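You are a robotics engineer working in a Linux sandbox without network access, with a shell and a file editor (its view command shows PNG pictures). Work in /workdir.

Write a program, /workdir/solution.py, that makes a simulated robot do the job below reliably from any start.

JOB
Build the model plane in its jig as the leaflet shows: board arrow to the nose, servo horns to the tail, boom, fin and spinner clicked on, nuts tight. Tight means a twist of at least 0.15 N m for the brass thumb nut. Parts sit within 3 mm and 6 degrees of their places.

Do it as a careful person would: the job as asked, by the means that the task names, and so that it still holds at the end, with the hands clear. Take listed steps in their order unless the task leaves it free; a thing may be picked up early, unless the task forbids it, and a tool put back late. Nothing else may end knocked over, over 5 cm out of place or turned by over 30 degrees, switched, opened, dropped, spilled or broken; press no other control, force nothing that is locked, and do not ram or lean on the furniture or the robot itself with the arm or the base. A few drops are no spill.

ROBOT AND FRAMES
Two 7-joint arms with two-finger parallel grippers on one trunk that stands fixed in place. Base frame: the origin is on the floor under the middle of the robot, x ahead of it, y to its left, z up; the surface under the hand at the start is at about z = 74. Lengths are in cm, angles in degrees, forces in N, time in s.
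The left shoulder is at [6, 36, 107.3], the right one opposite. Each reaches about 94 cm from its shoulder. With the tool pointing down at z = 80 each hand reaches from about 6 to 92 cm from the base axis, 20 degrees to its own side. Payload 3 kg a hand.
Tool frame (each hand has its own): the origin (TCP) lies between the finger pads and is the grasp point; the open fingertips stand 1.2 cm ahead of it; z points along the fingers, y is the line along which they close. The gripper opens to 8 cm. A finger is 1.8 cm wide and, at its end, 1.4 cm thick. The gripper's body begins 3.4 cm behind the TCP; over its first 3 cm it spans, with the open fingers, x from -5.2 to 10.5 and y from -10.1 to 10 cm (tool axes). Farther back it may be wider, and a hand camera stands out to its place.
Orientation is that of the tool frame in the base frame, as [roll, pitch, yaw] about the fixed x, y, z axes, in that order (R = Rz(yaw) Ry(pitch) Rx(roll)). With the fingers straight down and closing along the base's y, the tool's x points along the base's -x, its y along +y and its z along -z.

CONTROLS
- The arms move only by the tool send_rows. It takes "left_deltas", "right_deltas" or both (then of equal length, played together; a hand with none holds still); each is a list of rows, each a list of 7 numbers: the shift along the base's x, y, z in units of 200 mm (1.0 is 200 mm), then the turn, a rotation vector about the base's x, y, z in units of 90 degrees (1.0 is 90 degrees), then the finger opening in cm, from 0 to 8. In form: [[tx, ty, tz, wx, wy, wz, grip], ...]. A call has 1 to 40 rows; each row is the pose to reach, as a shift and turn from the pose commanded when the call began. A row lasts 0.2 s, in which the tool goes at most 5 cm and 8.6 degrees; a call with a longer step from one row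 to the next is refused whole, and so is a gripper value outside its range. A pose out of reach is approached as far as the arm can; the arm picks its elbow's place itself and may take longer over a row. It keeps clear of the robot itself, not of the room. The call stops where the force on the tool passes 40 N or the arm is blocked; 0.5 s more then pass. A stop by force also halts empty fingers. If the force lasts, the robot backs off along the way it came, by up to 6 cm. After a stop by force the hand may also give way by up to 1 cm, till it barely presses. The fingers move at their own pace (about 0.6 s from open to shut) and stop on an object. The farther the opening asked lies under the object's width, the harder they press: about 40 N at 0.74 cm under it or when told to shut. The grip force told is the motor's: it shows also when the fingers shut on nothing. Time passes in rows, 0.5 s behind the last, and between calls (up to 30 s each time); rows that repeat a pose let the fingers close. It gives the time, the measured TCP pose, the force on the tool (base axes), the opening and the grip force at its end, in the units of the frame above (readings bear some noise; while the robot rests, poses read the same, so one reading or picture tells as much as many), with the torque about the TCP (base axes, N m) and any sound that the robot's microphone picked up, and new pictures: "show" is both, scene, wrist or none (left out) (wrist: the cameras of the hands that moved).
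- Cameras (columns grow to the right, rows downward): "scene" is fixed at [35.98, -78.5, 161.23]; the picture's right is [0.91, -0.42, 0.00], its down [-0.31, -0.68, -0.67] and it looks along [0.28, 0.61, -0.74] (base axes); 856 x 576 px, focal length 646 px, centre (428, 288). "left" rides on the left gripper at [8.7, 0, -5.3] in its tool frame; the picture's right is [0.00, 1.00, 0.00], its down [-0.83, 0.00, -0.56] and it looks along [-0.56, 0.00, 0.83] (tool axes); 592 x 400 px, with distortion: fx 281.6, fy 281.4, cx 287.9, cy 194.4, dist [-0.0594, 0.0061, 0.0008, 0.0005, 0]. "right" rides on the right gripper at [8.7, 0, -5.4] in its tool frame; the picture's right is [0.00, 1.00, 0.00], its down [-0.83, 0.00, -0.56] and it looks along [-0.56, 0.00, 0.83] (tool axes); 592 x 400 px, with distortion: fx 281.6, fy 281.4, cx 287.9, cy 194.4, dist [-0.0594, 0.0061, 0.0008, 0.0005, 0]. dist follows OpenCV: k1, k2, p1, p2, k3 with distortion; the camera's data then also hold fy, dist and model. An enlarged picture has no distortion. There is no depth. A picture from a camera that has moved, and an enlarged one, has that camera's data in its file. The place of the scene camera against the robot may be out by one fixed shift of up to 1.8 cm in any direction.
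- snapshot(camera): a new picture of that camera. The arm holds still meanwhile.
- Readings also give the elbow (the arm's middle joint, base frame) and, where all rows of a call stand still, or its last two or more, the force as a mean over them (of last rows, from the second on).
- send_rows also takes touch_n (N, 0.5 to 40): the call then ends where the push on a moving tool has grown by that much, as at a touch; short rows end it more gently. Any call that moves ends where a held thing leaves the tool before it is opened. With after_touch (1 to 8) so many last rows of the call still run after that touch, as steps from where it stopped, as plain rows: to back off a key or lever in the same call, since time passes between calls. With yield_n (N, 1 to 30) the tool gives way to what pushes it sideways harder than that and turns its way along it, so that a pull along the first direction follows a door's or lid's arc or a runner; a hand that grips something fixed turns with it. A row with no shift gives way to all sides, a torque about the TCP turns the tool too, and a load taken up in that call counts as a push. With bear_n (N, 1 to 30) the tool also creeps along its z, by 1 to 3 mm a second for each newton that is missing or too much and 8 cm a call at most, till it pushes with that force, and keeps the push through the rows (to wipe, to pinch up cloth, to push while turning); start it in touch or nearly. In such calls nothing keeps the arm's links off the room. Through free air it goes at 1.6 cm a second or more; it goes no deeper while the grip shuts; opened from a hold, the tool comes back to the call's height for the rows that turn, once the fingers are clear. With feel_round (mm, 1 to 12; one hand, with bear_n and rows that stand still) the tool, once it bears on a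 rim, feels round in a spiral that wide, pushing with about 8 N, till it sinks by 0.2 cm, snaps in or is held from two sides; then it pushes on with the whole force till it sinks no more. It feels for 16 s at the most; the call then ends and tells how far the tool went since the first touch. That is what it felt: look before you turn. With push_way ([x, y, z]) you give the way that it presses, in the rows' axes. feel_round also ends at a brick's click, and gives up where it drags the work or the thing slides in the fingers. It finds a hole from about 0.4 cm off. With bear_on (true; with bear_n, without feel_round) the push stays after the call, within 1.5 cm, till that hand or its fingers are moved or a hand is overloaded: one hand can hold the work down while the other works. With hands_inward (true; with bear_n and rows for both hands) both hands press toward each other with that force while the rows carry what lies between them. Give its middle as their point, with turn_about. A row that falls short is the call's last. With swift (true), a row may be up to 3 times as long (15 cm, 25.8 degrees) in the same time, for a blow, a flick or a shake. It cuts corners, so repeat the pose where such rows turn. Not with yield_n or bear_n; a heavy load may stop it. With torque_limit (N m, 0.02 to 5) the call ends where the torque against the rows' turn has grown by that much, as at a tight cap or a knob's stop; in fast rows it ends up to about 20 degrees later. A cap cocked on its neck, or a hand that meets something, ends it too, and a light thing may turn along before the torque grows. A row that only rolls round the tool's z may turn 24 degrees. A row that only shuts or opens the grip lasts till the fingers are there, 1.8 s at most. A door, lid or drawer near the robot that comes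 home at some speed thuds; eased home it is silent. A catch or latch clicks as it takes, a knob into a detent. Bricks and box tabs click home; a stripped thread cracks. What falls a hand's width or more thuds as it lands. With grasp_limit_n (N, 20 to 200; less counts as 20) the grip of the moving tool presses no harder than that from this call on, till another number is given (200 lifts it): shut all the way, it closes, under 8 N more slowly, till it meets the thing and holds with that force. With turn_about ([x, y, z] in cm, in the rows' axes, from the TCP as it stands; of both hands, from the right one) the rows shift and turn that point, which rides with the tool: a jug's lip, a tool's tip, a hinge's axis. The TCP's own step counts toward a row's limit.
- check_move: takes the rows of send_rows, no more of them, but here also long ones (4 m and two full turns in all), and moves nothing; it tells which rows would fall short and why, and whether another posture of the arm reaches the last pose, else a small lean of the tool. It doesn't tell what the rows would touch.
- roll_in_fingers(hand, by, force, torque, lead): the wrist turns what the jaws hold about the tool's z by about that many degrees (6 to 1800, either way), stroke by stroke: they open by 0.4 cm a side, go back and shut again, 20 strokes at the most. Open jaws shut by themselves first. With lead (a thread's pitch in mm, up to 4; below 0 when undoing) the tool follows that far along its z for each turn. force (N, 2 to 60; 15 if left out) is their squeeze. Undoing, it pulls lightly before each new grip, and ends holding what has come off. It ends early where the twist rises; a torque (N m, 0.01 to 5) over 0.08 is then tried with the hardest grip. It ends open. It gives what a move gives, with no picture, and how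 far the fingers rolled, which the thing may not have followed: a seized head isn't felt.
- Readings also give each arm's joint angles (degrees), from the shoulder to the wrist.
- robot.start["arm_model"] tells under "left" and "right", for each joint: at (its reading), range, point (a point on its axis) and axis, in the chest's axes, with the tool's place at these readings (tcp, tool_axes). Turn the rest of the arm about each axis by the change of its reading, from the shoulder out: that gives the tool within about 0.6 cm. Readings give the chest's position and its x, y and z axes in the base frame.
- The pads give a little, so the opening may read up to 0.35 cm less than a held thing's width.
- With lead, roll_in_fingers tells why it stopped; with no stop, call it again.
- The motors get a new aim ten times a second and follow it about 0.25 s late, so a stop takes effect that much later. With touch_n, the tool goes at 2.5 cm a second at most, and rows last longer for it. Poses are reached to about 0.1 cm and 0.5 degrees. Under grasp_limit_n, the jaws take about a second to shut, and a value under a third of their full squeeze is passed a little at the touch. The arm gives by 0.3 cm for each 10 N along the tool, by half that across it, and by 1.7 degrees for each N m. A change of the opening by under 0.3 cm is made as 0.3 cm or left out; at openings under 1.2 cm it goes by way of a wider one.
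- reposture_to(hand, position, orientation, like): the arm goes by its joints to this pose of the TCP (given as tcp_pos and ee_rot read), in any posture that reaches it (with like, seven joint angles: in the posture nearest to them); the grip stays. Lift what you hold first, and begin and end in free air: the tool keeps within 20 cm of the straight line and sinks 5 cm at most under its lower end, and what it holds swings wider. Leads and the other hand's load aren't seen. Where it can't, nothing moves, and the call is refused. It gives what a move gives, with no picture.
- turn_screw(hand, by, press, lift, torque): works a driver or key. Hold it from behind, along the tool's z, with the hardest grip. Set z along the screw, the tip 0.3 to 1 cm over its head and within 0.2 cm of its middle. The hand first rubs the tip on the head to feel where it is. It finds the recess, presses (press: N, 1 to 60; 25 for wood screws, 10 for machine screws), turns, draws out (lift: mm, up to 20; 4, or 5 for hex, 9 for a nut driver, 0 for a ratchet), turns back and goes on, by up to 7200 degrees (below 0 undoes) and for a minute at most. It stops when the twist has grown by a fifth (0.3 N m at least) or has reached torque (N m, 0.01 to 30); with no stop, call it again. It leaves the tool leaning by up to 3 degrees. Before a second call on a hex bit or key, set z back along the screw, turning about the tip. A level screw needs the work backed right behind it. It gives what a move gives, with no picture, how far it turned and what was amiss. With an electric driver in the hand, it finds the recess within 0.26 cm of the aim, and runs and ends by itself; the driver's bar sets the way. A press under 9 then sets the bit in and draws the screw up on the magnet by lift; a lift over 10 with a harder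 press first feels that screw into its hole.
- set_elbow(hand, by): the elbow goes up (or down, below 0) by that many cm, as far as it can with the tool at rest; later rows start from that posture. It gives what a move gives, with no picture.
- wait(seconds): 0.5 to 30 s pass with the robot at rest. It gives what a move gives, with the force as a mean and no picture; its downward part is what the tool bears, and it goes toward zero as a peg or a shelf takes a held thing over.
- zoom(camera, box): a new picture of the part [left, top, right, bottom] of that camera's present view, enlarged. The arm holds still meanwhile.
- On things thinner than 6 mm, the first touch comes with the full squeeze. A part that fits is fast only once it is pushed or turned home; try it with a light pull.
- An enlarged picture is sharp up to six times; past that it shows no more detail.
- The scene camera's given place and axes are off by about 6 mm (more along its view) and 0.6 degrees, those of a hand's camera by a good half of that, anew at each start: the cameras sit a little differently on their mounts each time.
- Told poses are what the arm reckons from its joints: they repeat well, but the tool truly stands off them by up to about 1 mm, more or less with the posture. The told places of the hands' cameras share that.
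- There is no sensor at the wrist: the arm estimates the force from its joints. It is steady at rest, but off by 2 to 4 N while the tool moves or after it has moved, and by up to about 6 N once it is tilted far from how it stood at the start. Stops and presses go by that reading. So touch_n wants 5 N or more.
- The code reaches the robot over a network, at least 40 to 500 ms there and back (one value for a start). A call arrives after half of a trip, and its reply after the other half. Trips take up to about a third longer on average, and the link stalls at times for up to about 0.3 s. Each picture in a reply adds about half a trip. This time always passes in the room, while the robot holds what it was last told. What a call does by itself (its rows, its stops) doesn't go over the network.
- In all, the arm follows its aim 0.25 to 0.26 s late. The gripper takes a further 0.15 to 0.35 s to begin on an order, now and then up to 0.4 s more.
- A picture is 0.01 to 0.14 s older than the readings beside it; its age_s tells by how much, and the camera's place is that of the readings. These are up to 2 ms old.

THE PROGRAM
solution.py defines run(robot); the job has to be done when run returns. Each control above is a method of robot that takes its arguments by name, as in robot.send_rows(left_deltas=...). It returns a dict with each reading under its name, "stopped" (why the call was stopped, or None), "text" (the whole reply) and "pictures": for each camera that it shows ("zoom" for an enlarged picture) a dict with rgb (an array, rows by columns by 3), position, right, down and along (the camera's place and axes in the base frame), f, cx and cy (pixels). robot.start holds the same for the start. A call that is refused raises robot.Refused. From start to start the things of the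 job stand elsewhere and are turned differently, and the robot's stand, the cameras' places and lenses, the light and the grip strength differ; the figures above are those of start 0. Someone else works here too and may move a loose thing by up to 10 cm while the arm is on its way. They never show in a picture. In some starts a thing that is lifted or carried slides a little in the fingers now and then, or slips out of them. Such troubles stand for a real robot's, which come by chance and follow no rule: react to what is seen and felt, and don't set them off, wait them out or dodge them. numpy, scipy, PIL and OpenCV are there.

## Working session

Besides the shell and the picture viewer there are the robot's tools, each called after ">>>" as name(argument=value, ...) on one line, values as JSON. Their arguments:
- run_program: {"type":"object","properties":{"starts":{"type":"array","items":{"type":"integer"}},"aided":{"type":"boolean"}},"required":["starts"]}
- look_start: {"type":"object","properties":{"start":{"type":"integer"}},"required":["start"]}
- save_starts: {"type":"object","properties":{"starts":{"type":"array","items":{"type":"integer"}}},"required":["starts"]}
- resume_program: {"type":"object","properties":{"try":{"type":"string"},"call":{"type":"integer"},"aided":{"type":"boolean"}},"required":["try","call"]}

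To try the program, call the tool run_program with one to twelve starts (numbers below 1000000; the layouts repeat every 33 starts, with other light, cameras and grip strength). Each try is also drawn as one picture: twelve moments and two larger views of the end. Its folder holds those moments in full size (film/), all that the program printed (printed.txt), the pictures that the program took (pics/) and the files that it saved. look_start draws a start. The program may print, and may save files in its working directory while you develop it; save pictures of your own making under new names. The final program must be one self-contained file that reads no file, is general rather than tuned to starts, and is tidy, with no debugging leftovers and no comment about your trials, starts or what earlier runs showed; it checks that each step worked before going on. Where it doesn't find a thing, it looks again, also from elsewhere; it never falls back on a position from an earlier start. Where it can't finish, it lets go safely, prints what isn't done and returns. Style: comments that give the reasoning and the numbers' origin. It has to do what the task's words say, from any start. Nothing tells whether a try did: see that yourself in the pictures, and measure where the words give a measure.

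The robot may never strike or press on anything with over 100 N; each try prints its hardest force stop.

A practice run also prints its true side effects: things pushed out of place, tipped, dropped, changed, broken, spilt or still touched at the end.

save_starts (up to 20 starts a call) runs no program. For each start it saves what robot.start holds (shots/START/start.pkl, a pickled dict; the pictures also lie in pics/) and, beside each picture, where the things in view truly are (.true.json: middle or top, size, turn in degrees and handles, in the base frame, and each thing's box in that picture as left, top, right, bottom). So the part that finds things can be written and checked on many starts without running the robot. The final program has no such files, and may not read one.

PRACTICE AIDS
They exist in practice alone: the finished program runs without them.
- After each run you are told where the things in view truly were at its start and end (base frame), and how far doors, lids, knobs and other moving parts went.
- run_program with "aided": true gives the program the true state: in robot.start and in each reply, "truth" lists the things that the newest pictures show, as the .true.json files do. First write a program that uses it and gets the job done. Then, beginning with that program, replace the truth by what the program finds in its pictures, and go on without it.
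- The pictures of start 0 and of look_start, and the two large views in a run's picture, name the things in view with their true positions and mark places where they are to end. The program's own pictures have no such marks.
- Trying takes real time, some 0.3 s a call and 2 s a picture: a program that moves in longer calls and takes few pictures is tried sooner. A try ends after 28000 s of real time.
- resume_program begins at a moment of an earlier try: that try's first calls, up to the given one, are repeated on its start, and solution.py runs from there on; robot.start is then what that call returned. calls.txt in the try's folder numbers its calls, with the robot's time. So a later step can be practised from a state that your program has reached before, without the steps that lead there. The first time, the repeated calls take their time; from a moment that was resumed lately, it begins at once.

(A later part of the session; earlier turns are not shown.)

```bash
cd /workdir; cat src/j_job.py
```

```text
# ----------------------------------------------------------------------------------------------
# The job: taking parts, setting them down or in place, and checking each of these.
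# ----------------------------------------------------------------------------------------------

# With fewer edge points than these in view, a part counts as hidden.
FEW = 40


class Job(Planner):
    def take_stock(self):
        """Finds the jig, the leaflet and the parts, and how the cameras truly sit."""
        self.plane = self.find_jig([Picture(self.robot.start["pictures"][arm.side], arm.camera, fingers(arm.tool, arm.gap))
                                    for arm in self.arms])
        # Nothing on the bench is higher than the leaflet's 25 cm, so these moves need no map.
        for x, y, z in ((46, 24, 112), (38, 26, 122), (56, 28, 116)):
            if self.plane is None:
                for arm, s in zip(self.arms, (1, -1)):
                    T = shift(x, s * y, z) @ DOWN
                    arm.swing_to(arm.chain.posture(T)[0], T)
                self.plane = self.find_jig([arm.picture() for arm in self.arms])
        if self.plane is None:
            raise Trouble("the jig wasn't found")
        pictures = []
        for round in range(3):
            pictures += self.survey(round)
            if self.calibrate(pictures):
                self.leaflet = self.find_leaflet(pictures)
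                self.locate([part for part in self.parts if part.T is None], pictures, dropped=round > 0)
                if self.leaflet is not None and all(part.T is not None for part in self.parts):
                    return
        if self.leaflet is None:
            raise Trouble("the fuselage and the leaflet didn't both show clearly")

    def views(self, arm, part, T, near):
        """Pictures of a part in the pose T: a close one round the point `near`, and a whole one if the part is large."""
        if part.shape.radius < 4:
            return [arm.picture(apply(T, part.shape.middle), part.shape.radius + 0.3)]
        return [arm.picture(near, 3.0), arm.picture()]

    def lies_free(self, part, pictures):
        """Whether the part shows clearly on the table in these pictures, and leans on nothing."""
        return self.locate([part], pictures, dropped=True) and self.settle(part, part.T, pictures, 0.3).support > 0.5 \
            and self.obstacles(part).gap(part.shape, part.T) > 0.3

    def proud(self, step, T):
        """How far out a part in the pose T stands on its pegs or in its pocket; None if it doesn't stand there."""
        seat, out = self.target(step)
        proud = (T - seat)[:3, 3] @ out
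        return proud if -0.4 < proud < step.lead - 0.3 and step.kind.same(T, shift(*proud * out) @ seat, 0.3, 8) else None

    def lies_otherwise(self, step, pictures):
        """Whether the step's part is found where a fall may have left it: in its place, on the jig or the plane,
        or where it showed only weakly on the table.  The likeliest places get a close look from three sides."""
        part, (seat, out), table = step.part, self.target(step), self.plane[2, 3]
        guesses = [] if part.T is None else [part.T]
        guesses += [shift(*cm * out) @ seat for cm in np.arange(0, step.lead + 0.5, 0.5)] + self.aloft(part, pictures)
        fits = sorted((self.settle(part, T, pictures, 0.7, True) for T in guesses), key=lambda fit: -fit.proof)
        part.T = None
        twins = [other.T for other in self.parts if other.kind is part.kind and other.T is not None]
        fits = [fit for fit in fits if fit.proof > 0.33 and not any(part.kind.same(fit.T, T, 0.6, 181) for T in twins)]
        for _ in range(3):
            if not fits:
                break
            middle = apply(fits[0].T, part.shape.middle)
            here = [fit for fit in fits if part.kind.same(fit.T, fits[0].T, 1 + part.shape.radius / 2, 181)]
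            fits, close = [fit for fit in fits if fit not in here], list(self.look_round(middle, part.shape.radius + 1))
            best = max((self.settle(part, fit.T, close, 0.6, True) for fit in here[:12]), key=lambda fit: fit.proof)
            best = self.settle(part, best.T, close, 0.3, True)
            proud, flat = self.proud(step, best.T), part.kind.settled(best.T, table)
            self.log("  aloft", part.kind.name, f"{here[0].proof:.2f} {best.proof:.2f}/{best.count}", show(inv(self.plane) @ best.T), proud, self.obstacles(part).gap(part.shape, best.T))
            if best.proof > 0.45 and (proud is not None or self.obstacles(part).gap(part.shape, best.T) > -0.4):
                if proud is not None:
                    part.T, part.pushes = shift(*proud * out) @ part.kind.nearest(seat, best.T), 1
                else:
                    part.T = flat if part.kind.same(best.T, flat, 0.3, 6) else best.T
                return True
        return False

    def search(self, step):
        """Looks for a part that isn't where it was thought to be: round where it was last, then all over the table."""
        part, pictures = step.part, []
        for picture in () if part.last_seen is None else self.look_round(np.r_[part.last_seen[:2], self.plane[2, 3]]):
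            pictures.append(picture)
            if len(pictures) > 1 and self.lies_free(part, pictures):
                return
        for round in range(4):
            if pictures and self.lies_otherwise(step, pictures):
                return
            pictures = self.survey(round) if round < 3 else []
            if pictures and self.lies_free(part, pictures):
                return
        raise Failure(f"the {part.kind.name} wasn't found")

    def sight(self, arm, part, move, T, slack):
        """The pose of a part that is about to be taken, from a close look; it was thought to be T."""
        site = move.site
        fit = self.settle(part, T, self.views(arm, part, T, apply(T, site)), slack)
        self.log("  sight", f"{fit.support:.2f}/{fit.count}", fit.moved[:3], np.degrees(fit.moved[3:]))
        if fit.count < FEW or part.pushes and fit.support < 0.45:
            # The plane is in the camera's way, or a part in its place shows edge on: what was seen before has to do.
            fit.T = T
        elif fit.support < 0.45:
            part.lose(apply(T, part.shape.middle))
            raise Trouble("it isn't where it was")
        if part.kind.round and abs(T[2, 2]) > 0.7:
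            # A round part shows no turn about its axis.
            fit.T = shift(*(apply(fit.T, site) - apply(T, site))) @ T
        part.T = part.kind.grounded(part.kind.nearest(fit.T, T), apply(T, part.shape.points)[:, 2].min())
        # The slant of a small round part is hard to see, and matters little.
        if not part.kind.same(part.T, T, 0.8 * slack, (25 if part.kind.round else 10) * slack):
            raise Trouble("it has moved a little")
        return part.T

    def close_in(self, arm, tool, behind=-Z):
        arm.go(tool @ shift(*3 * behind))
        left = np.linalg.norm(arm.feel(tool, 8, 0.4))
        if left > 0.25:
            self.touches.append(tool[:3, 3])
            raise Trouble(f"the hand touched something {left:.1f} cm early")

    def approach(self, part, move):
        """Brings the open hand to a part.  As that may be moved meanwhile, it is looked at again on the way."""
        arm = move.arm
        self.park(self.other(arm))
        self.travel(arm, *move.hover)
        arm.jaws(move.opening)
        T = self.sight(arm, part, move, move.source, 0.5)
        if isinstance(move, Push):
            T = shift(*apply(T, move.site) - apply(move.source, move.site)) @ move.source
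        if min(self.obstacles(part).hand_gaps(T @ move.hold, move.opening)) < -0.1:
            raise Trouble("it lies a little otherwise, and leaves no room for that grip")
        self.close_in(arm, T @ move.hold, move.behind)

    def take(self, part, move):
        """Grips a part, after a last look just before the jaws shut."""
        arm, site = move.arm, move.site
        self.approach(part, move)
        self.sight(arm, part, move, part.T, 0.35)
        # Cardboard buckles under the jaws' full force.  Along its chord even their least limit, 20 N, dents it,
        # which draws its holes together; jaws that are only asked for 0.35 cm less than its length press with 11 N.
        chordwise = part.kind.card and move.grip.axis == 0
        arm.shut(20 if move.grip.askew or part.kind.card else 200, move.grip.thickness - 0.35 if chordwise else 0)
        self.log("  shut", "gap %.2f of %.2f" % (arm.gap, move.grip.width), arm.reply[arm.side + "_grasp_force"])
        # The pads give by up to 0.35 cm, and a round part sinks into their grooves.
        if not (arm.holds and move.grip.thickness - 0.55 < arm.gap < move.grip.width + 0.15):
            raise Trouble(f"the jaws shut to {arm.gap:.1f} cm, not {move.grip.thickness:.1f} cm")
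        # Shutting centres the part between the pads and turns its faces square to them.
        off = apply(inv(arm.tool) @ part.T, site) - apply(inv(move.hold), site)
        part.in_hand = shift(*off * (1, 0, 1)) @ inv(move.hold)

    def check_hold(self, arm, part, pictures):
        """Measures how the part sits in the fingers, and returns whether it was in view for that.
        It can slide along the pads and turn about their normal."""
        T, others = arm.tool @ part.in_hand, self.things(part)
        firm = Fit(part.shape, T, pictures, (0.07, 0.06, 0.07, 0.7, 1.0, 0.7), 0.25, arm.tool, arm.tool[:3, 3], others)
        slid = Fit(part.shape, T, pictures, (0.5, 0.06, 0.5, 1.0, 10, 1.0), 1.0, arm.tool, arm.tool[:3, 3], others)
        fit = slid if slid.support > firm.support + 0.06 else firm
        self.log("  hold", f"{firm.support:.2f} {slid.support:.2f}/{firm.count}", firm.moved[:3], np.degrees(firm.moved[3:]), slid.moved[:3], np.degrees(slid.moved[3:]))
        if firm.count < FEW:
            return False
        if fit.support < 0.4:
            raise Trouble("it doesn't show in the fingers as it should")
        part.in_hand = inv(arm.tool) @ fit.T
        return True

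    def base_seen(self, step, pictures, part_pose):
        """How far off these pictures show what the step's part goes on: this takes out the arm's own error."""
        base, where = step.on and step.on.part, self.target(step)[0][:3, 3]
        shape, T = (base.shape, base.T) if base else (FUSELAGE, self.plane)
        others = [thing for thing in self.things(step.part, base) if thing[0] is not shape] + [(step.kind.shape, part_pose)]
        fit = Fit(shape, T, pictures, (0.12, 0.12, 0.1, *[0.7 if base else 0.2] * 3), 0.3, pivot=where, others=others)
        self.log("  base", f"{fit.support:.2f}/{fit.count}", fit.moved[:3], np.degrees(fit.moved[3:]), np.sqrt(np.diag(fit.covariance))[:3] * 10)
        return fit.T @ inv(T) if fit.support > 0.35 else np.eye(4)

    def let_go(self, arm, part, opening):
        part.T, part.in_hand = arm.tool @ part.in_hand, None
        arm.jaws(opening)
        arm.back_off(HOVER / 2)

    def set_down(self, part, move, T):
        """Sets the held part down on the table, in about the pose T."""
        arm = move.arm
        self.travel(arm, shift(0, 0, 3) @ T @ move.hold, part=part)
        self.check_hold(arm, part, self.views(arm, part, arm.tool @ part.in_hand, arm.tool[:3, 3]))
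        tool = part.kind.grounded(T @ move.hold @ part.in_hand, self.plane[2, 3] + 0.04) @ inv(part.in_hand)
        arm.go(shift(0, 0, 0.8) @ tool, 1.0)
        left = np.linalg.norm(arm.feel(tool))
        self.log("  down", left)
        if left > 0.5:
            self.touches.append(tool[:3, 3])
            raise Trouble(f"it touched something {left:.1f} cm over the table")
        self.let_go(arm, part, move.release)
        part.T = part.kind.settled(part.T, self.plane[2, 3])

    def draw_out(self, part, move):
        """Draws the held part along and lets it go.  How it lies then is left to a new look."""
        arm = move.arm
        arm.go(shift(0, 0, move.LIFT) @ arm.aim)
        arm.feel(move.goal @ inv(move.source) @ arm.aim, 8, 0.6)
        self.log("  drawn", arm.reply.get("stopped"))
        arm.feel(shift(0, 0, -move.LIFT) @ arm.aim)
        self.let_go(arm, part, move.release)
        self.park(arm)
        part.lose(apply(part.T, part.shape.middle))

    def shove(self, part, push):
        """Moves a part along, gently, with the hand that stands behind it or over it.  It is left to a new look."""
        arm = push.arm
        push.engage()
        self.log("  engaged", arm.tool[:3, 3], arm.force, arm.gap)
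        start = arm.aim
        arm.feel(push.goal @ inv(push.source) @ start, 12 if push.SINK else 8, 0.6)
        self.log("  pushed", arm.reply.get("stopped"), arm.force, arm.gap)
        part.T = arm.aim @ inv(start) @ part.T
        try:
            arm.go(shift(*push.off) @ arm.aim, 0.4)
            arm.jaws(push.opening)
            arm.back_off(HOVER / 2, push.behind)
            self.park(arm)
        finally:
            part.lose(apply(part.T, part.shape.middle))

    def push_in(self, arm, tool, out, searching):
        """Pushes against `out`, if need be feeling round for the holes; returns how far the hand then is from `tool`."""
        arm.bear(-out, 12, **({"feel_round": 3} if searching else {}))
        self.log("  on", "left %.2f" % ((arm.tool - tool)[:3, 3] @ out), apply(inv(tool), arm.tool[:3, 3]), arm.force, arm.clicked, said(arm))
        return (arm.tool - tool)[:3, 3] @ out

    def insert(self, step, move):
        """Brings the held part onto its pegs or into its pocket, aiming by pictures that show both."""
        arm, part = move.arm, step.part
        seat, out = self.target(step)
        self.travel(arm, *move.above, part=part)
        for _ in range(3):
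            pictures = self.views(arm, part, arm.tool @ part.in_hand, arm.tool[:3, 3])
            pictures += [arm.picture(seat[:3, 3] + step.lead / 2 * out, 4.5)] if len(pictures) < 2 else []
            if not self.check_hold(arm, part, pictures):
                # The propeller's blade can stand between camera and spinner; from farther out it doesn't.
                self.travel(arm, shift(*6 * out) @ move.above[0], part=part)
                self.check_hold(arm, part, self.views(arm, part, arm.tool @ part.in_hand, arm.tool[:3, 3]))
                self.travel(arm, *move.above, part=part)
            goal = self.base_seen(step, pictures, arm.tool @ part.in_hand) @ move.goal
            tool, way = goal @ inv(part.in_hand), np.linalg.norm(move.put.out) - 1
            arm.go(shift(*(way + 0.4) * out) @ tool, 0.4)
            left = -arm.feel(tool) @ out
            self.log("  in", "left %.2f of %.2f" % (left, way), arm.force, (arm.reply["stopped"] or "")[:60], arm.clicked)
            if left > 0.15 and step.fix != "thread":
                # It stands on the tips of its pegs, or only rubs on them.
                left = self.push_in(arm, tool, out, left > way - 0.45)
                if 1.4 < left < way - 0.45:
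                    # A wing meets its second peg 2.9 cm after the first.
                    left = self.push_in(arm, tool, out, True)
            # A nut sinks 0.4 cm over the stud's tip before it meets the thread.
            if left < way - (0.25 if step.fix == "thread" else 0.45):
                return
            arm.go(shift(*(way + 1) * out) @ tool, 0.5)
        raise Trouble("it doesn't go in")

    def press(self, arm, step):
        """Pushes the held part home; one that has to click, harder each time till it does."""
        if arm.opening and step.fix == "click":
            arm.shut(20)
        for newtons in (14, 22, 30) if step.fix == "click" else (8,):
            arm.bear(-self.target(step)[1], newtons)
            self.log("  press", newtons, arm.tool[:3, 3], arm.force, said(arm))
            if arm.clicked:
                break

    def tighten(self, arm):
        """Runs a nut down its 1 mm thread.  0.25 N m leaves room for the wrist's error over the 0.15 asked for."""
        for _ in range(6):
            reply = arm.call("roll_in_fingers", hand=arm.side, by=1800, force=15, torque=0.25, lead=1.0)
            arm.aim, arm.opening, arm.grasp = arm.tool, arm.gap, None
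            self.log("  roll", arm.tool[:3, 3], arm.gap, said(arm))
            if reply["stopped"]:
                return "torque asked" in reply["stopped"]
        return False

    def check_seat(self, arm, step, fast):
        """Looks at the part in its place, and returns how far out it stands along its way in.
        One that was heard or felt to be `fast` is there even if it shows badly."""
        part, (seat, out) = step.part, self.target(step)
        axes = pose(np.c_[unit(np.cross(self.plane[:3, 1], out)), self.plane[:3, 1], out], (0, 0, 0))
        felt = (part.T - seat)[:3, 3] @ out
        for back in (0, 6):
            if back:
                self.travel(arm, shift(*back * out) @ arm.aim)
            pictures = self.views(arm, part, part.T, seat[:3, 3])
            pictures += [arm.picture(seat[:3, 3], 4.5)] if len(pictures) < 2 else []
            drift = self.base_seen(step, pictures, part.T)
            home, others = drift @ part.kind.nearest(seat, part.T), [(shape, drift @ T) for shape, T in self.things(part)]
            # What stopped short in the hand may still stand there, or may have dropped home since.
            fits = {cm: Fit(part.shape, shift(*cm * out) @ home, pictures, (0.06, 0.06, 0.4, 1.5, 1.5, 1.5), 0.7, axes,
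                            home[:3, 3] + cm * out, others) for cm in ((0, felt) if felt > 0.9 and not fast else (0,))}
            start, fit = max(fits.items(), key=lambda item: item[1].support)
            if fit.count >= FEW:
                break
        self.log("  seat", f"{fit.support:.2f}/{fit.count}", fit.moved[:3] + start * Z, np.degrees(fit.moved[3:]))
        if fit.support < 0.4 and not fast:
            part.lose(seat[:3, 3])
            raise Trouble("it doesn't show in its place")
        # Pegs and pockets leave less slant than a picture from above can tell.
        moved = fit.moved * (1, 1, 1, 0, 0, 1) * (fit.support >= 0.4)
        part.T = inv(drift) @ fit.frame @ nudge(moved) @ inv(fit.frame) @ shift(*start * out) @ home
        return start + moved[2]

    def mount(self, step, move):
        """Puts the held part in its place, or pushes it on there, and checks that it is home and fast."""
        arm, part = move.arm, step.part
        arm.clicked = False
        if not part.pushes:
            self.insert(step, move)
        if step.fix == "thread":
            fast = self.tighten(arm)
        else:
            if part.pushes or (step.fix == "click" or step.level) and not move.put.short:
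                self.press(arm, step)
            fast = arm.clicked and step.fix == "click"
        part.pushes += 1
        self.let_go(arm, part, move.release)
        proud = self.check_seat(arm, step, fast)
        # The task allows 0.3 cm; a picture tells the depth to about 0.1.
        if fast and proud > 0.4:
            raise Failure(f"the {part.kind.name} is stuck {proud:.1f} cm short of its place")
        part.mounted = fast or step.fix is None and proud < 0.22

    def carry_out(self, part, move):
        """Makes a move and returns whether it went well.  If not, it gets to a state that the job can go on from."""
        self.log(part.kind.name, "mount" if move.put.step else type(move).__name__.lower(), describe(move))
        try:
            if isinstance(move, Push):
                self.approach(part, move)
                self.shove(part, move)
            else:
                self.take(part, move)
                if move.put.step:
                    self.mount(move.put.step, move)
                elif isinstance(move, Drag):
                    self.draw_out(part, move)
                else:
                    self.set_down(part, move, move.goal)
            self.checkpoint()
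            return True
        except Trouble as trouble:
            print(f"{part.kind.name}: {trouble}")
            self.log("  TROUBLE", trouble)
            self.failed.append(move)
            self.recover(part, move)
            self.checkpoint()
            return False

    def make_room(self, step, waiting, room):
        """Moves a neighbour of the step's part away, if that helps; returns whether it does."""
        blocker = self.blocker(step, waiting, room)
        if blocker:
            self.log(step.kind.name, "blocked by", blocker.kind.name)
            self.advance(blocker, False, (*waiting, step))
        return bool(blocker)

    def free(self, step, waiting):
        """Does something for a part that the hand can't get at: moves a neighbour away, or else draws the part along
        under a fingertip or pushes it with very little room.  Returns whether there was a way."""
        part = step.part
        if self.make_room(step, waiting, 0.2):
            return True
        # A round part on its side rolls out from under a fingertip after a cm or so: that is the last resort.
        push = not part.rolls and self.push(part, 0.2, Wipe) or self.push(part, 0.1)
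        if not push and self.make_room(step, waiting, 0.1):
            return True
        push = push or self.push(part, 0.1, Wipe)
        if push:
            self.carry_out(part, push)
        return bool(push)

    def find_lost(self):
        """Looks for the parts whose poses are unknown.  After a touch where all should be free, the loose parts
        round there are checked first, as one of them may have been moved."""
        while self.touches:
            pictures = list(self.look_round(np.r_[self.touches.pop()[:2], self.plane[2, 3]]))
            for part in [part for part in self.parts if part.T is not None and not (part.mounted or part.pushes)]:
                fit = self.settle(part, part.T, pictures, 0.4)
                self.log("  review", part.kind.name, f"{fit.support:.2f}/{fit.count}", fit.moved[:3])
                if fit.count >= FEW and (fit.support < 0.45 or not part.kind.same(fit.T, part.T, 0.3, 25)):
                    part.lose(apply(part.T, part.shape.middle))
        for step in self.steps:
            if step.part.T is None:
                self.search(step)

    def attempt(self, step, mounting, waiting):
        """Does the next thing toward what `advance` is to do, and returns whether that is done."""
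        part = step.part
        self.find_lost()
        if not (mounting or waiting or self.endangered(step)):
            return True
        # What doesn't go home when it is pushed on twice is lifted out and put in anew.
        move = 0 < part.pushes < (5 if step.level else 3) and self.second_grip(step)
        if not move:
            if part.pushes and step.level:
                raise Failure(f"the {part.kind.name} doesn't go home on its shaft")
            part.pushes = 0
            move = mounting and self.plan(step) or self.clearing(step)
        if move:
            return self.carry_out(part, move) and bool(part.mounted or waiting)
        # Pushes are searched for at random, so a second search may find what the first one missed.
        if not any(self.free(step, waiting) for _ in range(2)):
            raise Failure(f"the {part.kind.name} lies where no hand can take it")
        return False

    def advance(self, step, mounting, waiting=()):
        """Mounts the step's part or, ahead of its turn, sees to it that it can be mounted then.
        If other steps are `waiting` for the room that the part takes up, it only goes out of their way."""
        for _ in range(24):
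            try:
                if self.attempt(step, mounting, waiting):
                    return
            except Trouble as trouble:
                print(f"{step.kind.name}: {trouble}")
                self.log("  TROUBLE outside", trouble)
        raise Failure(f"the {step.kind.name} gave trouble time after time")

    def lay_down(self, arm):
        """Lowers whatever the hand may hold till it touches something, and lets it go."""
        if arm.holds:
            arm.feel(shift(0, 0, TABLE + 1.3 - arm.aim[2, 3]) @ arm.aim, 6, 0.4)
            arm.jaws(arm.gap + 0.7)
            arm.back_off(HOVER / 2)

    def recover(self, part, move):
        """After a trouble the hand draws back.  A part that it still holds goes back to the table by feel alone,
        and is looked for anew like one that has slipped out."""
        arm, T, table = move.arm, move.source, self.plane[2, 3]
        if part.in_hand is None:
            arm.jaws(arm.opening if arm.grasp is None else move.opening)
            if np.linalg.norm((arm.tool - T @ move.hold)[:3, 3]) < HOVER - 1:
                arm.feel(move.hover[0], 12, 0.8)
            return
        try:
            if apply(T, part.shape.points)[:, 2].min() > table + 0.3:
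                spot = self.spots(part, self.obstacles(part))[0]
                T = part.kind.grounded(shift(*spot - apply(T, part.shape.middle)) @ T, table)
            if arm.holds:
                self.travel(arm, shift(0, 0, 6) @ T @ move.hold, part=part)
        finally:
            part.lose(arm.tool[:3, 3])
            self.lay_down(arm)

    def straighten(self, step):
        """Mounting the spinner can turn the propeller, which the leaflet shows upright.  If it has, the jaws close
        loosely round the upper blade, which is 1.6 cm wide at their tips, and swing it back."""
        part, seat = step.part, step.kind.nearest(self.target(step)[0], step.part.T)
        hub, back, part.mounted = apply(seat, part.shape.middle), shift(0, 0, -HOVER), False
        arm, tool = min(((arm, pose(self.plane @ S @ DOWN, hub + 5.8 * Z)) for arm in self.arms for S in spins(2)),
                        key=lambda choice: sum(choice[0].chain.posture(choice[1] @ up)[1] for up in (np.eye(4), back)))
        self.park(self.other(arm))
        self.travel(arm, tool @ back)
        arm.jaws(5)
        for swings in range(4):
            pictures, others = self.views(arm, part, seat, hub + 2 * Z), self.things(part)
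            fit = max((Fit(part.shape, seat @ turn(Z, angle), pictures, (0.1, 0.1, 0.15, 1, 1, 4), 0.4, seat, hub, others)
                       for angle in range(-56, 57, 8)), key=lambda fit: fit.proof)
            angle = np.degrees(rotvec(inv(seat) @ fit.T)[2])
            self.log("  propeller turned by %.1f" % angle, f"{fit.support:.2f}/{fit.count}", arm.side, arm.tool[:3, 0])
            if fit.support < 0.4:
                raise Failure("the propeller doesn't show upright")
            # The task allows 6 degrees; a picture tells the angle to about one.
            part.T, part.mounted = seat @ turn(Z, angle), abs(angle) < 5
            if abs(angle) < 3 or swings == 3:
                return
            # The hand leans with the blade by 25 degrees at most; a blade that slants more needs a wider gap.
            leaning = np.clip(angle, -25, 25)
            start = pose(seat @ turn(Z, leaning) @ inv(seat) @ tool, apply(part.T @ inv(seat), tool[:3, 3]))
            self.travel(arm, start @ back)
            self.close_in(arm, start)
            arm.jaws(1.75 + abs(angle - leaning) / 20)
            arm.feel(tool)
            arm.jaws(5)
            arm.back_off(HOVER)

    def build(self):
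        for k, step in enumerate(self.steps):
            # From the boom on, the plane overhangs the table: first clear away what would be caught under it.
            for later in self.steps[k + 1:] if step.kind is BOOM and not step.part.mounted else ():
                self.advance(later, False)
                self.checkpoint()
            if not step.part.mounted:
                self.advance(step, True)
        self.straighten(self.steps[-2])

    def finish(self):
        """Lets go of what is still held, takes the hands clear and tells what isn't done."""
        for arm in self.arms if self.plane is not None else ():
            try:
                self.lay_down(arm)
                self.park(arm)
            except Trouble as trouble:
                print(f"The {arm.side} hand isn't clear: {trouble}")
        left = [step.kind.name for step in self.steps if not step.part.mounted]
        print(f"Not mounted: {', '.join(left)}." if left else "The plane is built.")

    def checkpoint(self):
        pass
```

```bash
cd /workdir; sed -n 265,295p src/i_plan.py; cat src/h_bench.py
```

```text
class Places:
    """How awkward it would be to take a part that was shifted over the table, and how far it can slide each way."""

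    def __init__(self, bench, part):
        self.bench, self.middle, things = bench, apply(part.T, part.shape.middle), bench.obstacles(part)
        self.outline = apply(part.T, part.shape.cloud)[::5, :2]
        things.around(self.middle, 32 + part.shape.radius)
        # The gripper's body comes down to 4 cm over the table and reaches 10.3 cm to each side.
        self.tall, self.every = (np.unique(np.round(2 * things.points[things.points[:, 2] > part.level + z, :2]), axis=0) / 2
                                 for z in (3.7, -1))
        self.every, least = cKDTree(self.every), min(things.gap(part.shape, part.T) - 0.03, 0.1)
        self.free = [next((cm - 0.5 for cm in np.arange(0.5, 18, 0.5) if not bench.on_table(self.middle + cm * way)
                           or things.gap(part.shape, shift(*cm * way) @ part.T) < least), 18)
                     for way in ring(0, 0, 0, 1, 72)]
        self.here = self.cost(np.zeros(3))

    def cost(self, way):
        reach = min(np.linalg.norm((self.middle + way - arm.chain.shoulder)[:2]) for arm in self.bench.arms)
        (x, y), narrow = (self.tall - (self.middle + way)[:2]).T, np.zeros(6)
        # How far tall things reach into a circle of 12 cm, along each of six lines through its middle.
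        np.maximum.at(narrow, (np.degrees(np.arctan2(y, x)) // 30 % 6).astype(int), 12 - np.hypot(x, y))
        return narrow.max() / 4 + narrow.mean() / 2 + max(reach - 75, 0) / 2 + max(35 - reach, 0) \
            + max(3 - self.every.query(self.outline + way[:2], distance_upper_bound=3)[0].min(), 0) / 2

    def blocked(self, way, veer=0):
        return np.linalg.norm(way) > self.free[round((np.degrees(np.arctan2(way[1], way[0])) + veer) / 5) % 72]

    def gain(self, way):
        """How much better the place at the end of that shift is; nothing if the part can't slide there."""
        return 0 if self.blocked(way) else self.here - self.cost(way)


# ----------------------------------------------------------------------------------------------
# The bench: what stands where, and free moves between those things.
# ----------------------------------------------------------------------------------------------

STAND = Shape(FUSELAGE.solids + JIG.solids, step=0.2)


def looking(arm, eye, at, up):
    """The tool pose that puts the arm's camera at `eye`, looking at a point, with the picture's top toward `up`."""
    along = unit(np.subtract(at, eye))
    right = unit(np.cross(along, up))
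    return pose(np.c_[right, np.cross(along, right), along], eye) @ inv(arm.mount @ arm.camera.error)


class Bench:
    def __init__(self, robot):
        self.robot = robot
        self.arms = [Arm(robot, side) for side in ("left", "right")]
        for arm in self.arms:
            arm.neighbour = self.other(arm).parked_balls()
        self.plane, self.leaflet, self.parts = None, None, [Part(kind) for kind in KIT]
        self.random = np.random.default_rng(0)

    def things(self, *but):
        fixed = [(FUSELAGE, self.plane), (JIG, self.plane), (NEXT_BENCH, self.plane), (LEAFLET, self.leaflet)]
        return [(shape, T) for shape, T in fixed + [(p.shape, p.T) for p in self.parts if p not in but] if T is not None]

    def obstacles(self, *but):
        return Obstacles(self.plane, self.things(*but))

    def log(self, *words):
        print(*words)

    def other(self, arm):
        return self.arms[arm is self.arms[0]]

    def room(self, arm, T, q, obstacles, opening, load=None):
        """The least gap round an arm in this posture, while the other is parked; `load` is (shape, pose in the tool)."""
        # The arm's balls are generous, and the fingertips end 1.2 cm ahead of the TCP.
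        gaps = [*obstacles.hand_gaps(T, opening), T[2, 3] - self.plane[2, 3] - 1.2, obstacles.arm_gap(arm, q) + 2.5]
        if load is not None:
            shape, place = load[0], T @ load[1]
            gaps += [obstacles.gap(shape, place), apply(place, shape.points)[:, 2].min() - self.plane[2, 3]]
        return min(gaps)

    def way_out(self, arm, T, start, *among, spare=2.0):
        """The nearest pose and posture with that much room to spare that a straight line leads to from these, or None."""
        at_first = self.room(arm, T, start, *among)
        if at_first >= spare:
            return T, start
        back, aside = -T[:3, 2], self.plane[:3, 1] * np.sign(apply(inv(self.plane), T[:3, 3])[1])
        home, off_wall = unit(arm.chain.shoulder - T[:3, 3]), self.plane[:3, 0]
        for way in unit([Z, Z + back, back, Z + aside, Z + 3 * aside, Z + home, Z + off_wall]):
            q, room, least, distance = start, at_first, at_first, 0
            while distance < 17 and room > min(least - 0.05, 0.25) - (2 - spare) / 4:
                # A thin blade mustn't get past the tray's floor between two steps, nor pass as only touching it.
                distance, least = distance + np.clip(room, 0.4, 1.2), max(least, min(room, 0.2))
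                here, last = shift(*distance * way) @ T, q
                q = arm.chain.posture(here, last, 1)[0]
                room = -1 if q is None or np.abs(q - last).max() > 25 else self.room(arm, here, q, *among)
                if room >= spare:
                    return here, q
        return None

    def route(self, arm, start, end, *among, spare=2.0):
        """Poses and postures that lead from start to end, or None.  The first and the last leg are straight; between
        them the arm goes by its joints, on a path that is known to about a cm, and as low as there is room."""
        def raised(T, q, z):
            # Far out, the arm can only rise by drawing in as well.
            for back in (0, 3, 6, 10):
                high = shift(*back * unit((arm.chain.shoulder - T[:3, 3]) * (1, 1, 0)) + (0, 0, z - T[2, 3])) @ T
                posture = arm.chain.posture(high, q)[0]
                if posture is not None:
                    return high, posture
            return None, None

        first = self.way_out(arm, *start, *among, spare=spare)
        last = self.room(arm, *end, *among) > -0.2 and self.way_out(arm, *end, *among, spare=spare)
        for z in self.plane[2, 3] + np.array([0, 12, 16, 20, 25, 30, 36]) if first and last else ():
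            way = [first] + [raised(T, q, z) for T, q in (first, last) if z > T[2, 3] + 1] + [last]
            if all(q is not None for _, q in way):
                path = np.vstack([np.linspace(a, b, int(np.abs(b - a)[:6].sum() / 3 + abs(b - a)[6] / 8) + 2)
                                  for (_, a), (_, b) in zip(way, way[1:])])
                if all(self.room(arm, arm.chain.forward(q), q, *among) > spare - 0.5 for k in range(5) for q in path[k::5]):
                    return way + [end]
        return None

    def way(self, arm, T, q, part):
        """A route from where the arm is.  Moves are planned with 2 cm to spare; some of that may be used up
        where things turn out a little otherwise."""
        among = self.obstacles(part), arm.gap, None if part is None else (part.shape, part.in_hand)
        routes = (self.route(arm, (arm.tool, arm.q), (T, q), *among, spare=spare) for spare in (2.0, 1.5) if q is not None)
        return next(filter(None, routes), None)

    def travel(self, arm, T, q=None, part=None):
        """Takes the arm, and the part that it may hold, through free air to the pose T; if need be by the parking place."""
        q = arm.chain.posture(T)[0] if q is None else q
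        way = self.way(arm, T, q, part)
        if not way and q is not None and T is not arm.parking:
            self.park(arm, part)
            arm.jaws(arm.opening if part else 8)
            way = self.way(arm, T, q, part)
        if not way:
            raise Trouble(f"no free way for the {arm.side} arm")
        if way[0][0] is not arm.tool:
            arm.go(way[0][0])
        for place, posture in way[1:-1]:
            arm.swing_to(posture, place)
        arm.go(T)

    def park(self, arm, part=None):
        """Where the map shows no way out, the hand feels its way back along its fingers, and then upward."""
        if not arm.is_parked:
            for retreat in (-arm.tool[:3, 2], Z, Z):
                if self.way(arm, arm.parking, arm.parked, part):
                    break
                arm.feel(shift(*4 * retreat) @ arm.aim, 8, 0.6)
            self.travel(arm, arm.parking, arm.parked, part)

    def find_jig(self, pictures):
        """The plane's frame, from the jig's wood and then from the edges of jig and fuselage."""
        views = [View(picture, []) for picture in pictures]
        wood = Pattern(Shape(JIG.solids + [box(-13, 13, -4.5, 4.5, 6.58, 9.13, "lid")]), np.eye(4), "wood", 700)
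        # The task gives the table's height; the jig stands before the robot with the nose to its right.
        trials = np.array(list(itertools.product(range(40, 86, 2), range(-30, 41, 2), np.radians(range(-110, -69, 8)))))
        right, seen = wood.agreement(views, trials, TABLE)
        best = trials[np.argmax(right - 0.4 * seen)]
        _, share, T = max(wood.search(views, best, TABLE, best[2:]), default=(0, 0, np.eye(4)))
        fit = Fit(STAND, T, pictures, (1, 1, 0.3, 1e-3, 1e-3, 3), 1.2)
        return fit.T if share > 0.45 and fit.support > 0.42 else None

    def stations(self, arm):
        """Where the camera takes stock: over both sides of the jig, then close to the fuselage from three sides."""
        s = 1 if arm.side == "right" else -1
        outer, inner, mid = 37 * s - 3, 12 * s - 3, 3 * s
        return [((outer, -19, 40), (outer, -15, 0), -Y), ((inner, -19, 40), (inner, -15, 0), -Y),
                ((mid, -11, 27), (mid, 0, 8), -Y), ((mid + 11 * s, 0, 27), (mid, 0, 8), s * X),
                ((mid, 10, 27), (mid, 0, 8), Y), ((inner, 16, 36), (inner, 13, 0), Y), ((outer, 16, 36), (outer, 13, 0), Y)]

    def look_from(self, arm, eye, at, up):
        """Takes the camera there, or as far toward there as the arm goes with ease; returns whether it went."""
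        obstacles = self.obstacles()
        for back, rise in sorted(itertools.product(np.arange(0, 20, 2.5), (0, 4, 8)), key=sum):
            T = looking(arm, eye + back * unit((arm.chain.shoulder - eye) * (1, 1, 0)) + rise * Z, at, up)
            q, strain = arm.chain.posture(T)
            if strain < 4 and self.room(arm, T, q, obstacles, arm.gap) >= 2 \
                    and self.route(arm, (arm.aim, arm.q), (T, q), obstacles, arm.gap):
                self.travel(arm, T, q)
                return True
        return False

    def look_round(self, point, radius=None):
        """Yields pictures of a place from three sides: whole ones, or else enlarged to that radius."""
        arm = min(self.arms, key=lambda arm: np.linalg.norm(arm.chain.shoulder - point))
        self.park(self.other(arm))
        arm.jaws(8)
        for angle in (0, 80, -80):
            side = apply(turn(Z, angle), unit((arm.chain.shoulder - point) * (1, 1, 0)))
            if self.look_from(arm, point + 28 * Z + 11 * side, point, side):
                yield arm.picture(point, radius) if radius else arm.picture()

    def survey(self, round):
        """Pictures of the whole table.  Later rounds look from aside, behind and under what hid a thing before."""
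        pictures, aside = [], np.array([(0, 0, 0), (7, -9, -2), (-7, 5, -2)][round])
        for arm in self.arms:
            self.park(self.other(arm))
            arm.jaws(8)
            for eye, at, up in self.stations(arm):
                if self.look_from(arm, *apply(self.plane, [eye + aside, at]), self.plane[:3, :3] @ up):
                    pictures.append(arm.picture())
        return pictures

    def calibrate(self, pictures):
        """Finds the plane's frame and both cameras' true mounts from the fuselage as each picture shows it."""
        cameras = [arm.camera for arm in self.arms]
        for slack in (2.0, 0.5, 0.3):
            # The task gives the mounts' scatter, and that the table is level and at z = 74.
            spread = np.r_[9, 9, 0.1, 1e-5, 1e-5, 1, np.tile([0.4, 0.4, 0.6, 0.007, 0.007, 0.007], 2)]
            so_far = np.r_[0, 0, self.plane[2, 3] - TABLE, 0, 0, 0,
                           np.ravel([(camera.error[:3, 3], rotvec(camera.error)) for camera in cameras])]
            sightings = []
            for picture in pictures:
                fit = Fit(STAND, self.plane, [picture], (1, 1, 1, 1, 1, 1), slack, pivot=self.plane[:3, 3])
                if fit.support > 0.5 and fit.count > 150:
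                    # A camera that truly sits elsewhere shows the fuselage moved the other way.
                    M = inv(fit.frame) @ picture.T
                    by_mount = np.block([[M[:3, :3], np.cross(M[:3, 3], M[:3, :3], axis=0)], [np.zeros((3, 3)), M[:3, :3]]])
                    J = np.hstack([np.eye(6)] + [-by_mount * (picture.camera is camera) for camera in cameras])
                    # The arm's own reckoning is off by some 0.6 mm and 0.08 degrees, differently in each posture.
                    wobble = by_mount @ np.diag([0.06] * 3 + [0.0014] * 3)
                    sightings.append((J, fit.moved, np.linalg.inv(fit.covariance + wobble @ wobble.T)))
            step = np.zeros(18)
            for k in range(4):
                H, b = np.diag(spread ** -2), -so_far / spread ** 2
                for J, moved, weight in sightings:
                    rest = moved - J @ step
                    weight = weight / (1 + rest @ weight @ rest / 12) if k else weight
                    H, b = H + J.T @ weight @ J, b + J.T @ weight @ moved
                step = np.linalg.solve(H, b)
            self.plane = shift(*step[:3]) @ self.plane @ turn(Z, np.degrees(step[5]))
            for camera, error in zip(cameras, step[6:].reshape(2, 6)):
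                camera.error = camera.error @ nudge(error)
        self.log("cal", len(sightings), show(self.plane), [show(c.error) for c in cameras], "rest", np.std([(m - J @ step)[:3] for J, m, _ in sightings], 0))
        return all(sum(J[:, k:k + 6].any() for J, _, _ in sightings) >= 3 for k in (6, 12))

    def find_leaflet(self, pictures):
        """The leaflet's pose: its face is white, and it stands behind the jig."""
        views = [View(picture, [(STAND, self.plane)]) for picture in pictures]
        face = apply(turn(X, 58), [(x, y, 0) for x in np.arange(-20.5, 21) for y in (0.5, 1.5, 3)]
                     + [(s * 20.5, y, 0) for s in SIDES for y in range(4, 14)])
        beside = [(x, y, 0) for x in np.arange(-20.5, 21) for y in (-0.5, -1.5)] \
            + [(s * x, y, 0) for s in SIDES for x in (21.5, 22.5) for y in np.arange(0, 4, 0.4)]
        trials = [self.plane @ shift(x, y, 0) @ turn(Z, a)
                  for x in range(-12, 9) for y in np.arange(17, 31, 0.5) for a in range(-6, 7, 2)]
        contrast = np.zeros(len(trials))
        for points, sign in ((face, 1), (beside, -1)):
            points = np.array([apply(T, points) for T in trials])
            white, seen = np.sum([view.sample(0, points) for view in views], 0).sum(2)
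            contrast += sign * white / (seen + 1)
        fit = Fit(LEAFLET, trials[contrast.argmax()], pictures, (1, 1, 0.05, 0.1, 0.1, 2), 1.0, others=[(STAND, self.plane)],
                  region=lambda points: points[:, 1] < 0.63 * points[:, 2] + 0.1)
        self.log("leaflet", contrast.max(), fit.support, show(inv(self.plane) @ fit.T))
        return fit.T if contrast.max() > 0.15 and fit.support > 0.6 else None

    def on_table(self, point):
        x, y, _ = apply(inv(self.plane), point)
        return -64 < x < 54 and -43 < y < 43

    def settle(self, part, T, pictures, slack, aloft=False):
        """Fits a part to the edges in these pictures.  Only if it is `aloft` may its height and slant change."""
        near = [p for p in pictures if p.inside(p.project(apply(T, part.shape.cloud[::7])), 4).any()]
        near = sorted(near, key=lambda p: -p.scale(T[:3, 3]))[:5]
        yaw = 60 * slack / part.shape.radius
        rise, tilt = (slack, yaw) if aloft else (0.05, 4 if part.kind is SPINNER else 0.1)
        fit = Fit(part.shape, T, near, (slack, slack, rise, tilt, tilt, yaw), slack, others=self.things(part))
        fit.T = part.kind.levelled(fit.T)
        return fit

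    def locate(self, parts, pictures, dropped=False):
        """Looks for these parts in the pictures; returns whether all were found.  The others are left without a pose."""
        for part in parts:
            part.T = None
        views, table = [View(picture, self.things()) for picture in pictures], self.plane[2, 3]
        for kind in dict.fromkeys(part.kind for part in parts):
            wanted = [part for part in parts if part.kind is kind]
            patterns = itertools.chain(*kind.patterns[:None if dropped else kind.usual])
            found = [(merit, share, T, apply(T, kind.shape.middle))
                     for merit, share, T in candidates(patterns, views, table, self.on_table) if share > 0.45]
            places = []
            while found and len(places) < len(wanted) + 3:
                # Colours tell the place; whether it is this part, and which way it lies, its edges tell better.
                most, _, _, middle = found[0]
                here = [np.linalg.norm(f[3] - middle) < max(0.5 * kind.shape.radius, 1.0) for f in found]
                rivals = []
                for merit, share, T, _ in itertools.compress(found, here):
                    if merit >= most - 0.4 * abs(most) and len(rivals) < 6 \
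                            and not any(kind.same(T, other, 0.5, 8) for _, other in rivals):
                        rivals.append((share, T))
                found = [f for f, taken in zip(found, here) if not taken]
                if kind is SPINNER:
                    # Its shaded end isn't white, so the colours don't tell which way it points.
                    lying = kind.rests[0] @ shift(*-kind.shape.middle)
                    rivals += [(rivals[0][0], kind.grounded(shift(*middle) @ S @ lying, table)) for S in spins(12)]
                fits = [(self.settle(wanted[0], T, pictures, 1.0 if kind is SPINNER else 0.6), share) for share, T in rivals]
                if not places and max(fit.support for fit, _ in fits) < 0.55:
                    # Grey faces look much like the table, which can put the colours' guess over a cm off.
                    fits += [(self.settle(wanted[0], T, pictures, 1.5), share - 0.1) for share, T in rivals[:3]]
                scores = [(fit.proof + 0.6 * share + 0.4 * min(most, 1), fit) for fit, share in fits]
                places.append(max(scores, key=lambda score: score[0]))
                self.log(f"{kind.name:18s} merit {most:.2f}", " ".join(f"{s:.2f}/{f.proof:.2f}" for f, s in fits), show(places[-1][1].T))
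            for _, fit in sorted(places, key=lambda f: -f[0]):
                if wanted and fit.proof > 0.4 and self.obstacles().gap(kind.shape, fit.T) > -0.4:
                    wanted.pop(0).T = kind.grounded(fit.T, table)
                    for view in views:
                        view.strike(kind.shape, fit.T)
        return all(part.T is not None for part in parts)

    def aloft(self, part, pictures):
        """Poses in which a part's colours show on or against other things, at any height and slant."""
        kind, near = part.kind, self.obstacles(part).tree
        views = [View(picture, self.things(part)) for picture in pictures]
        twins = [(p.shape, p.T) for p in self.parts if p.T is not None and p is not part and p.kind.keys[0] == kind.keys[0]]
        for view in views:
            view.hidden = view.picture.covered(twins + view.picture.hand, 2)
        patterns = [Pattern(kind.shape, rest, key, side=side)
                    for rest in kind.rests for key in kind.keys for side in kind.halves]
        # Among these levels are the jig's foot and the tray's floor.
        found = [(merit, T, pattern) for pattern in patterns if pattern.shows for z in np.arange(0.75, 14, 1.22)
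                 for merit, _, T in candidates([pattern], views, self.plane[2, 3] + z,
                                               lambda at: near.query(at)[0] < kind.shape.radius + 1)]
        best = []
        for _, T, pattern in sorted(found, key=lambda f: -f[0]):
            if len(best) < 24 and not any(kind.same(T, other, 2, 25) for other, _ in best):
                best.append((T, pattern))
        return [T for start, pattern in best for T in (start, pattern.slanted(views, start, self.random)[1])]
```

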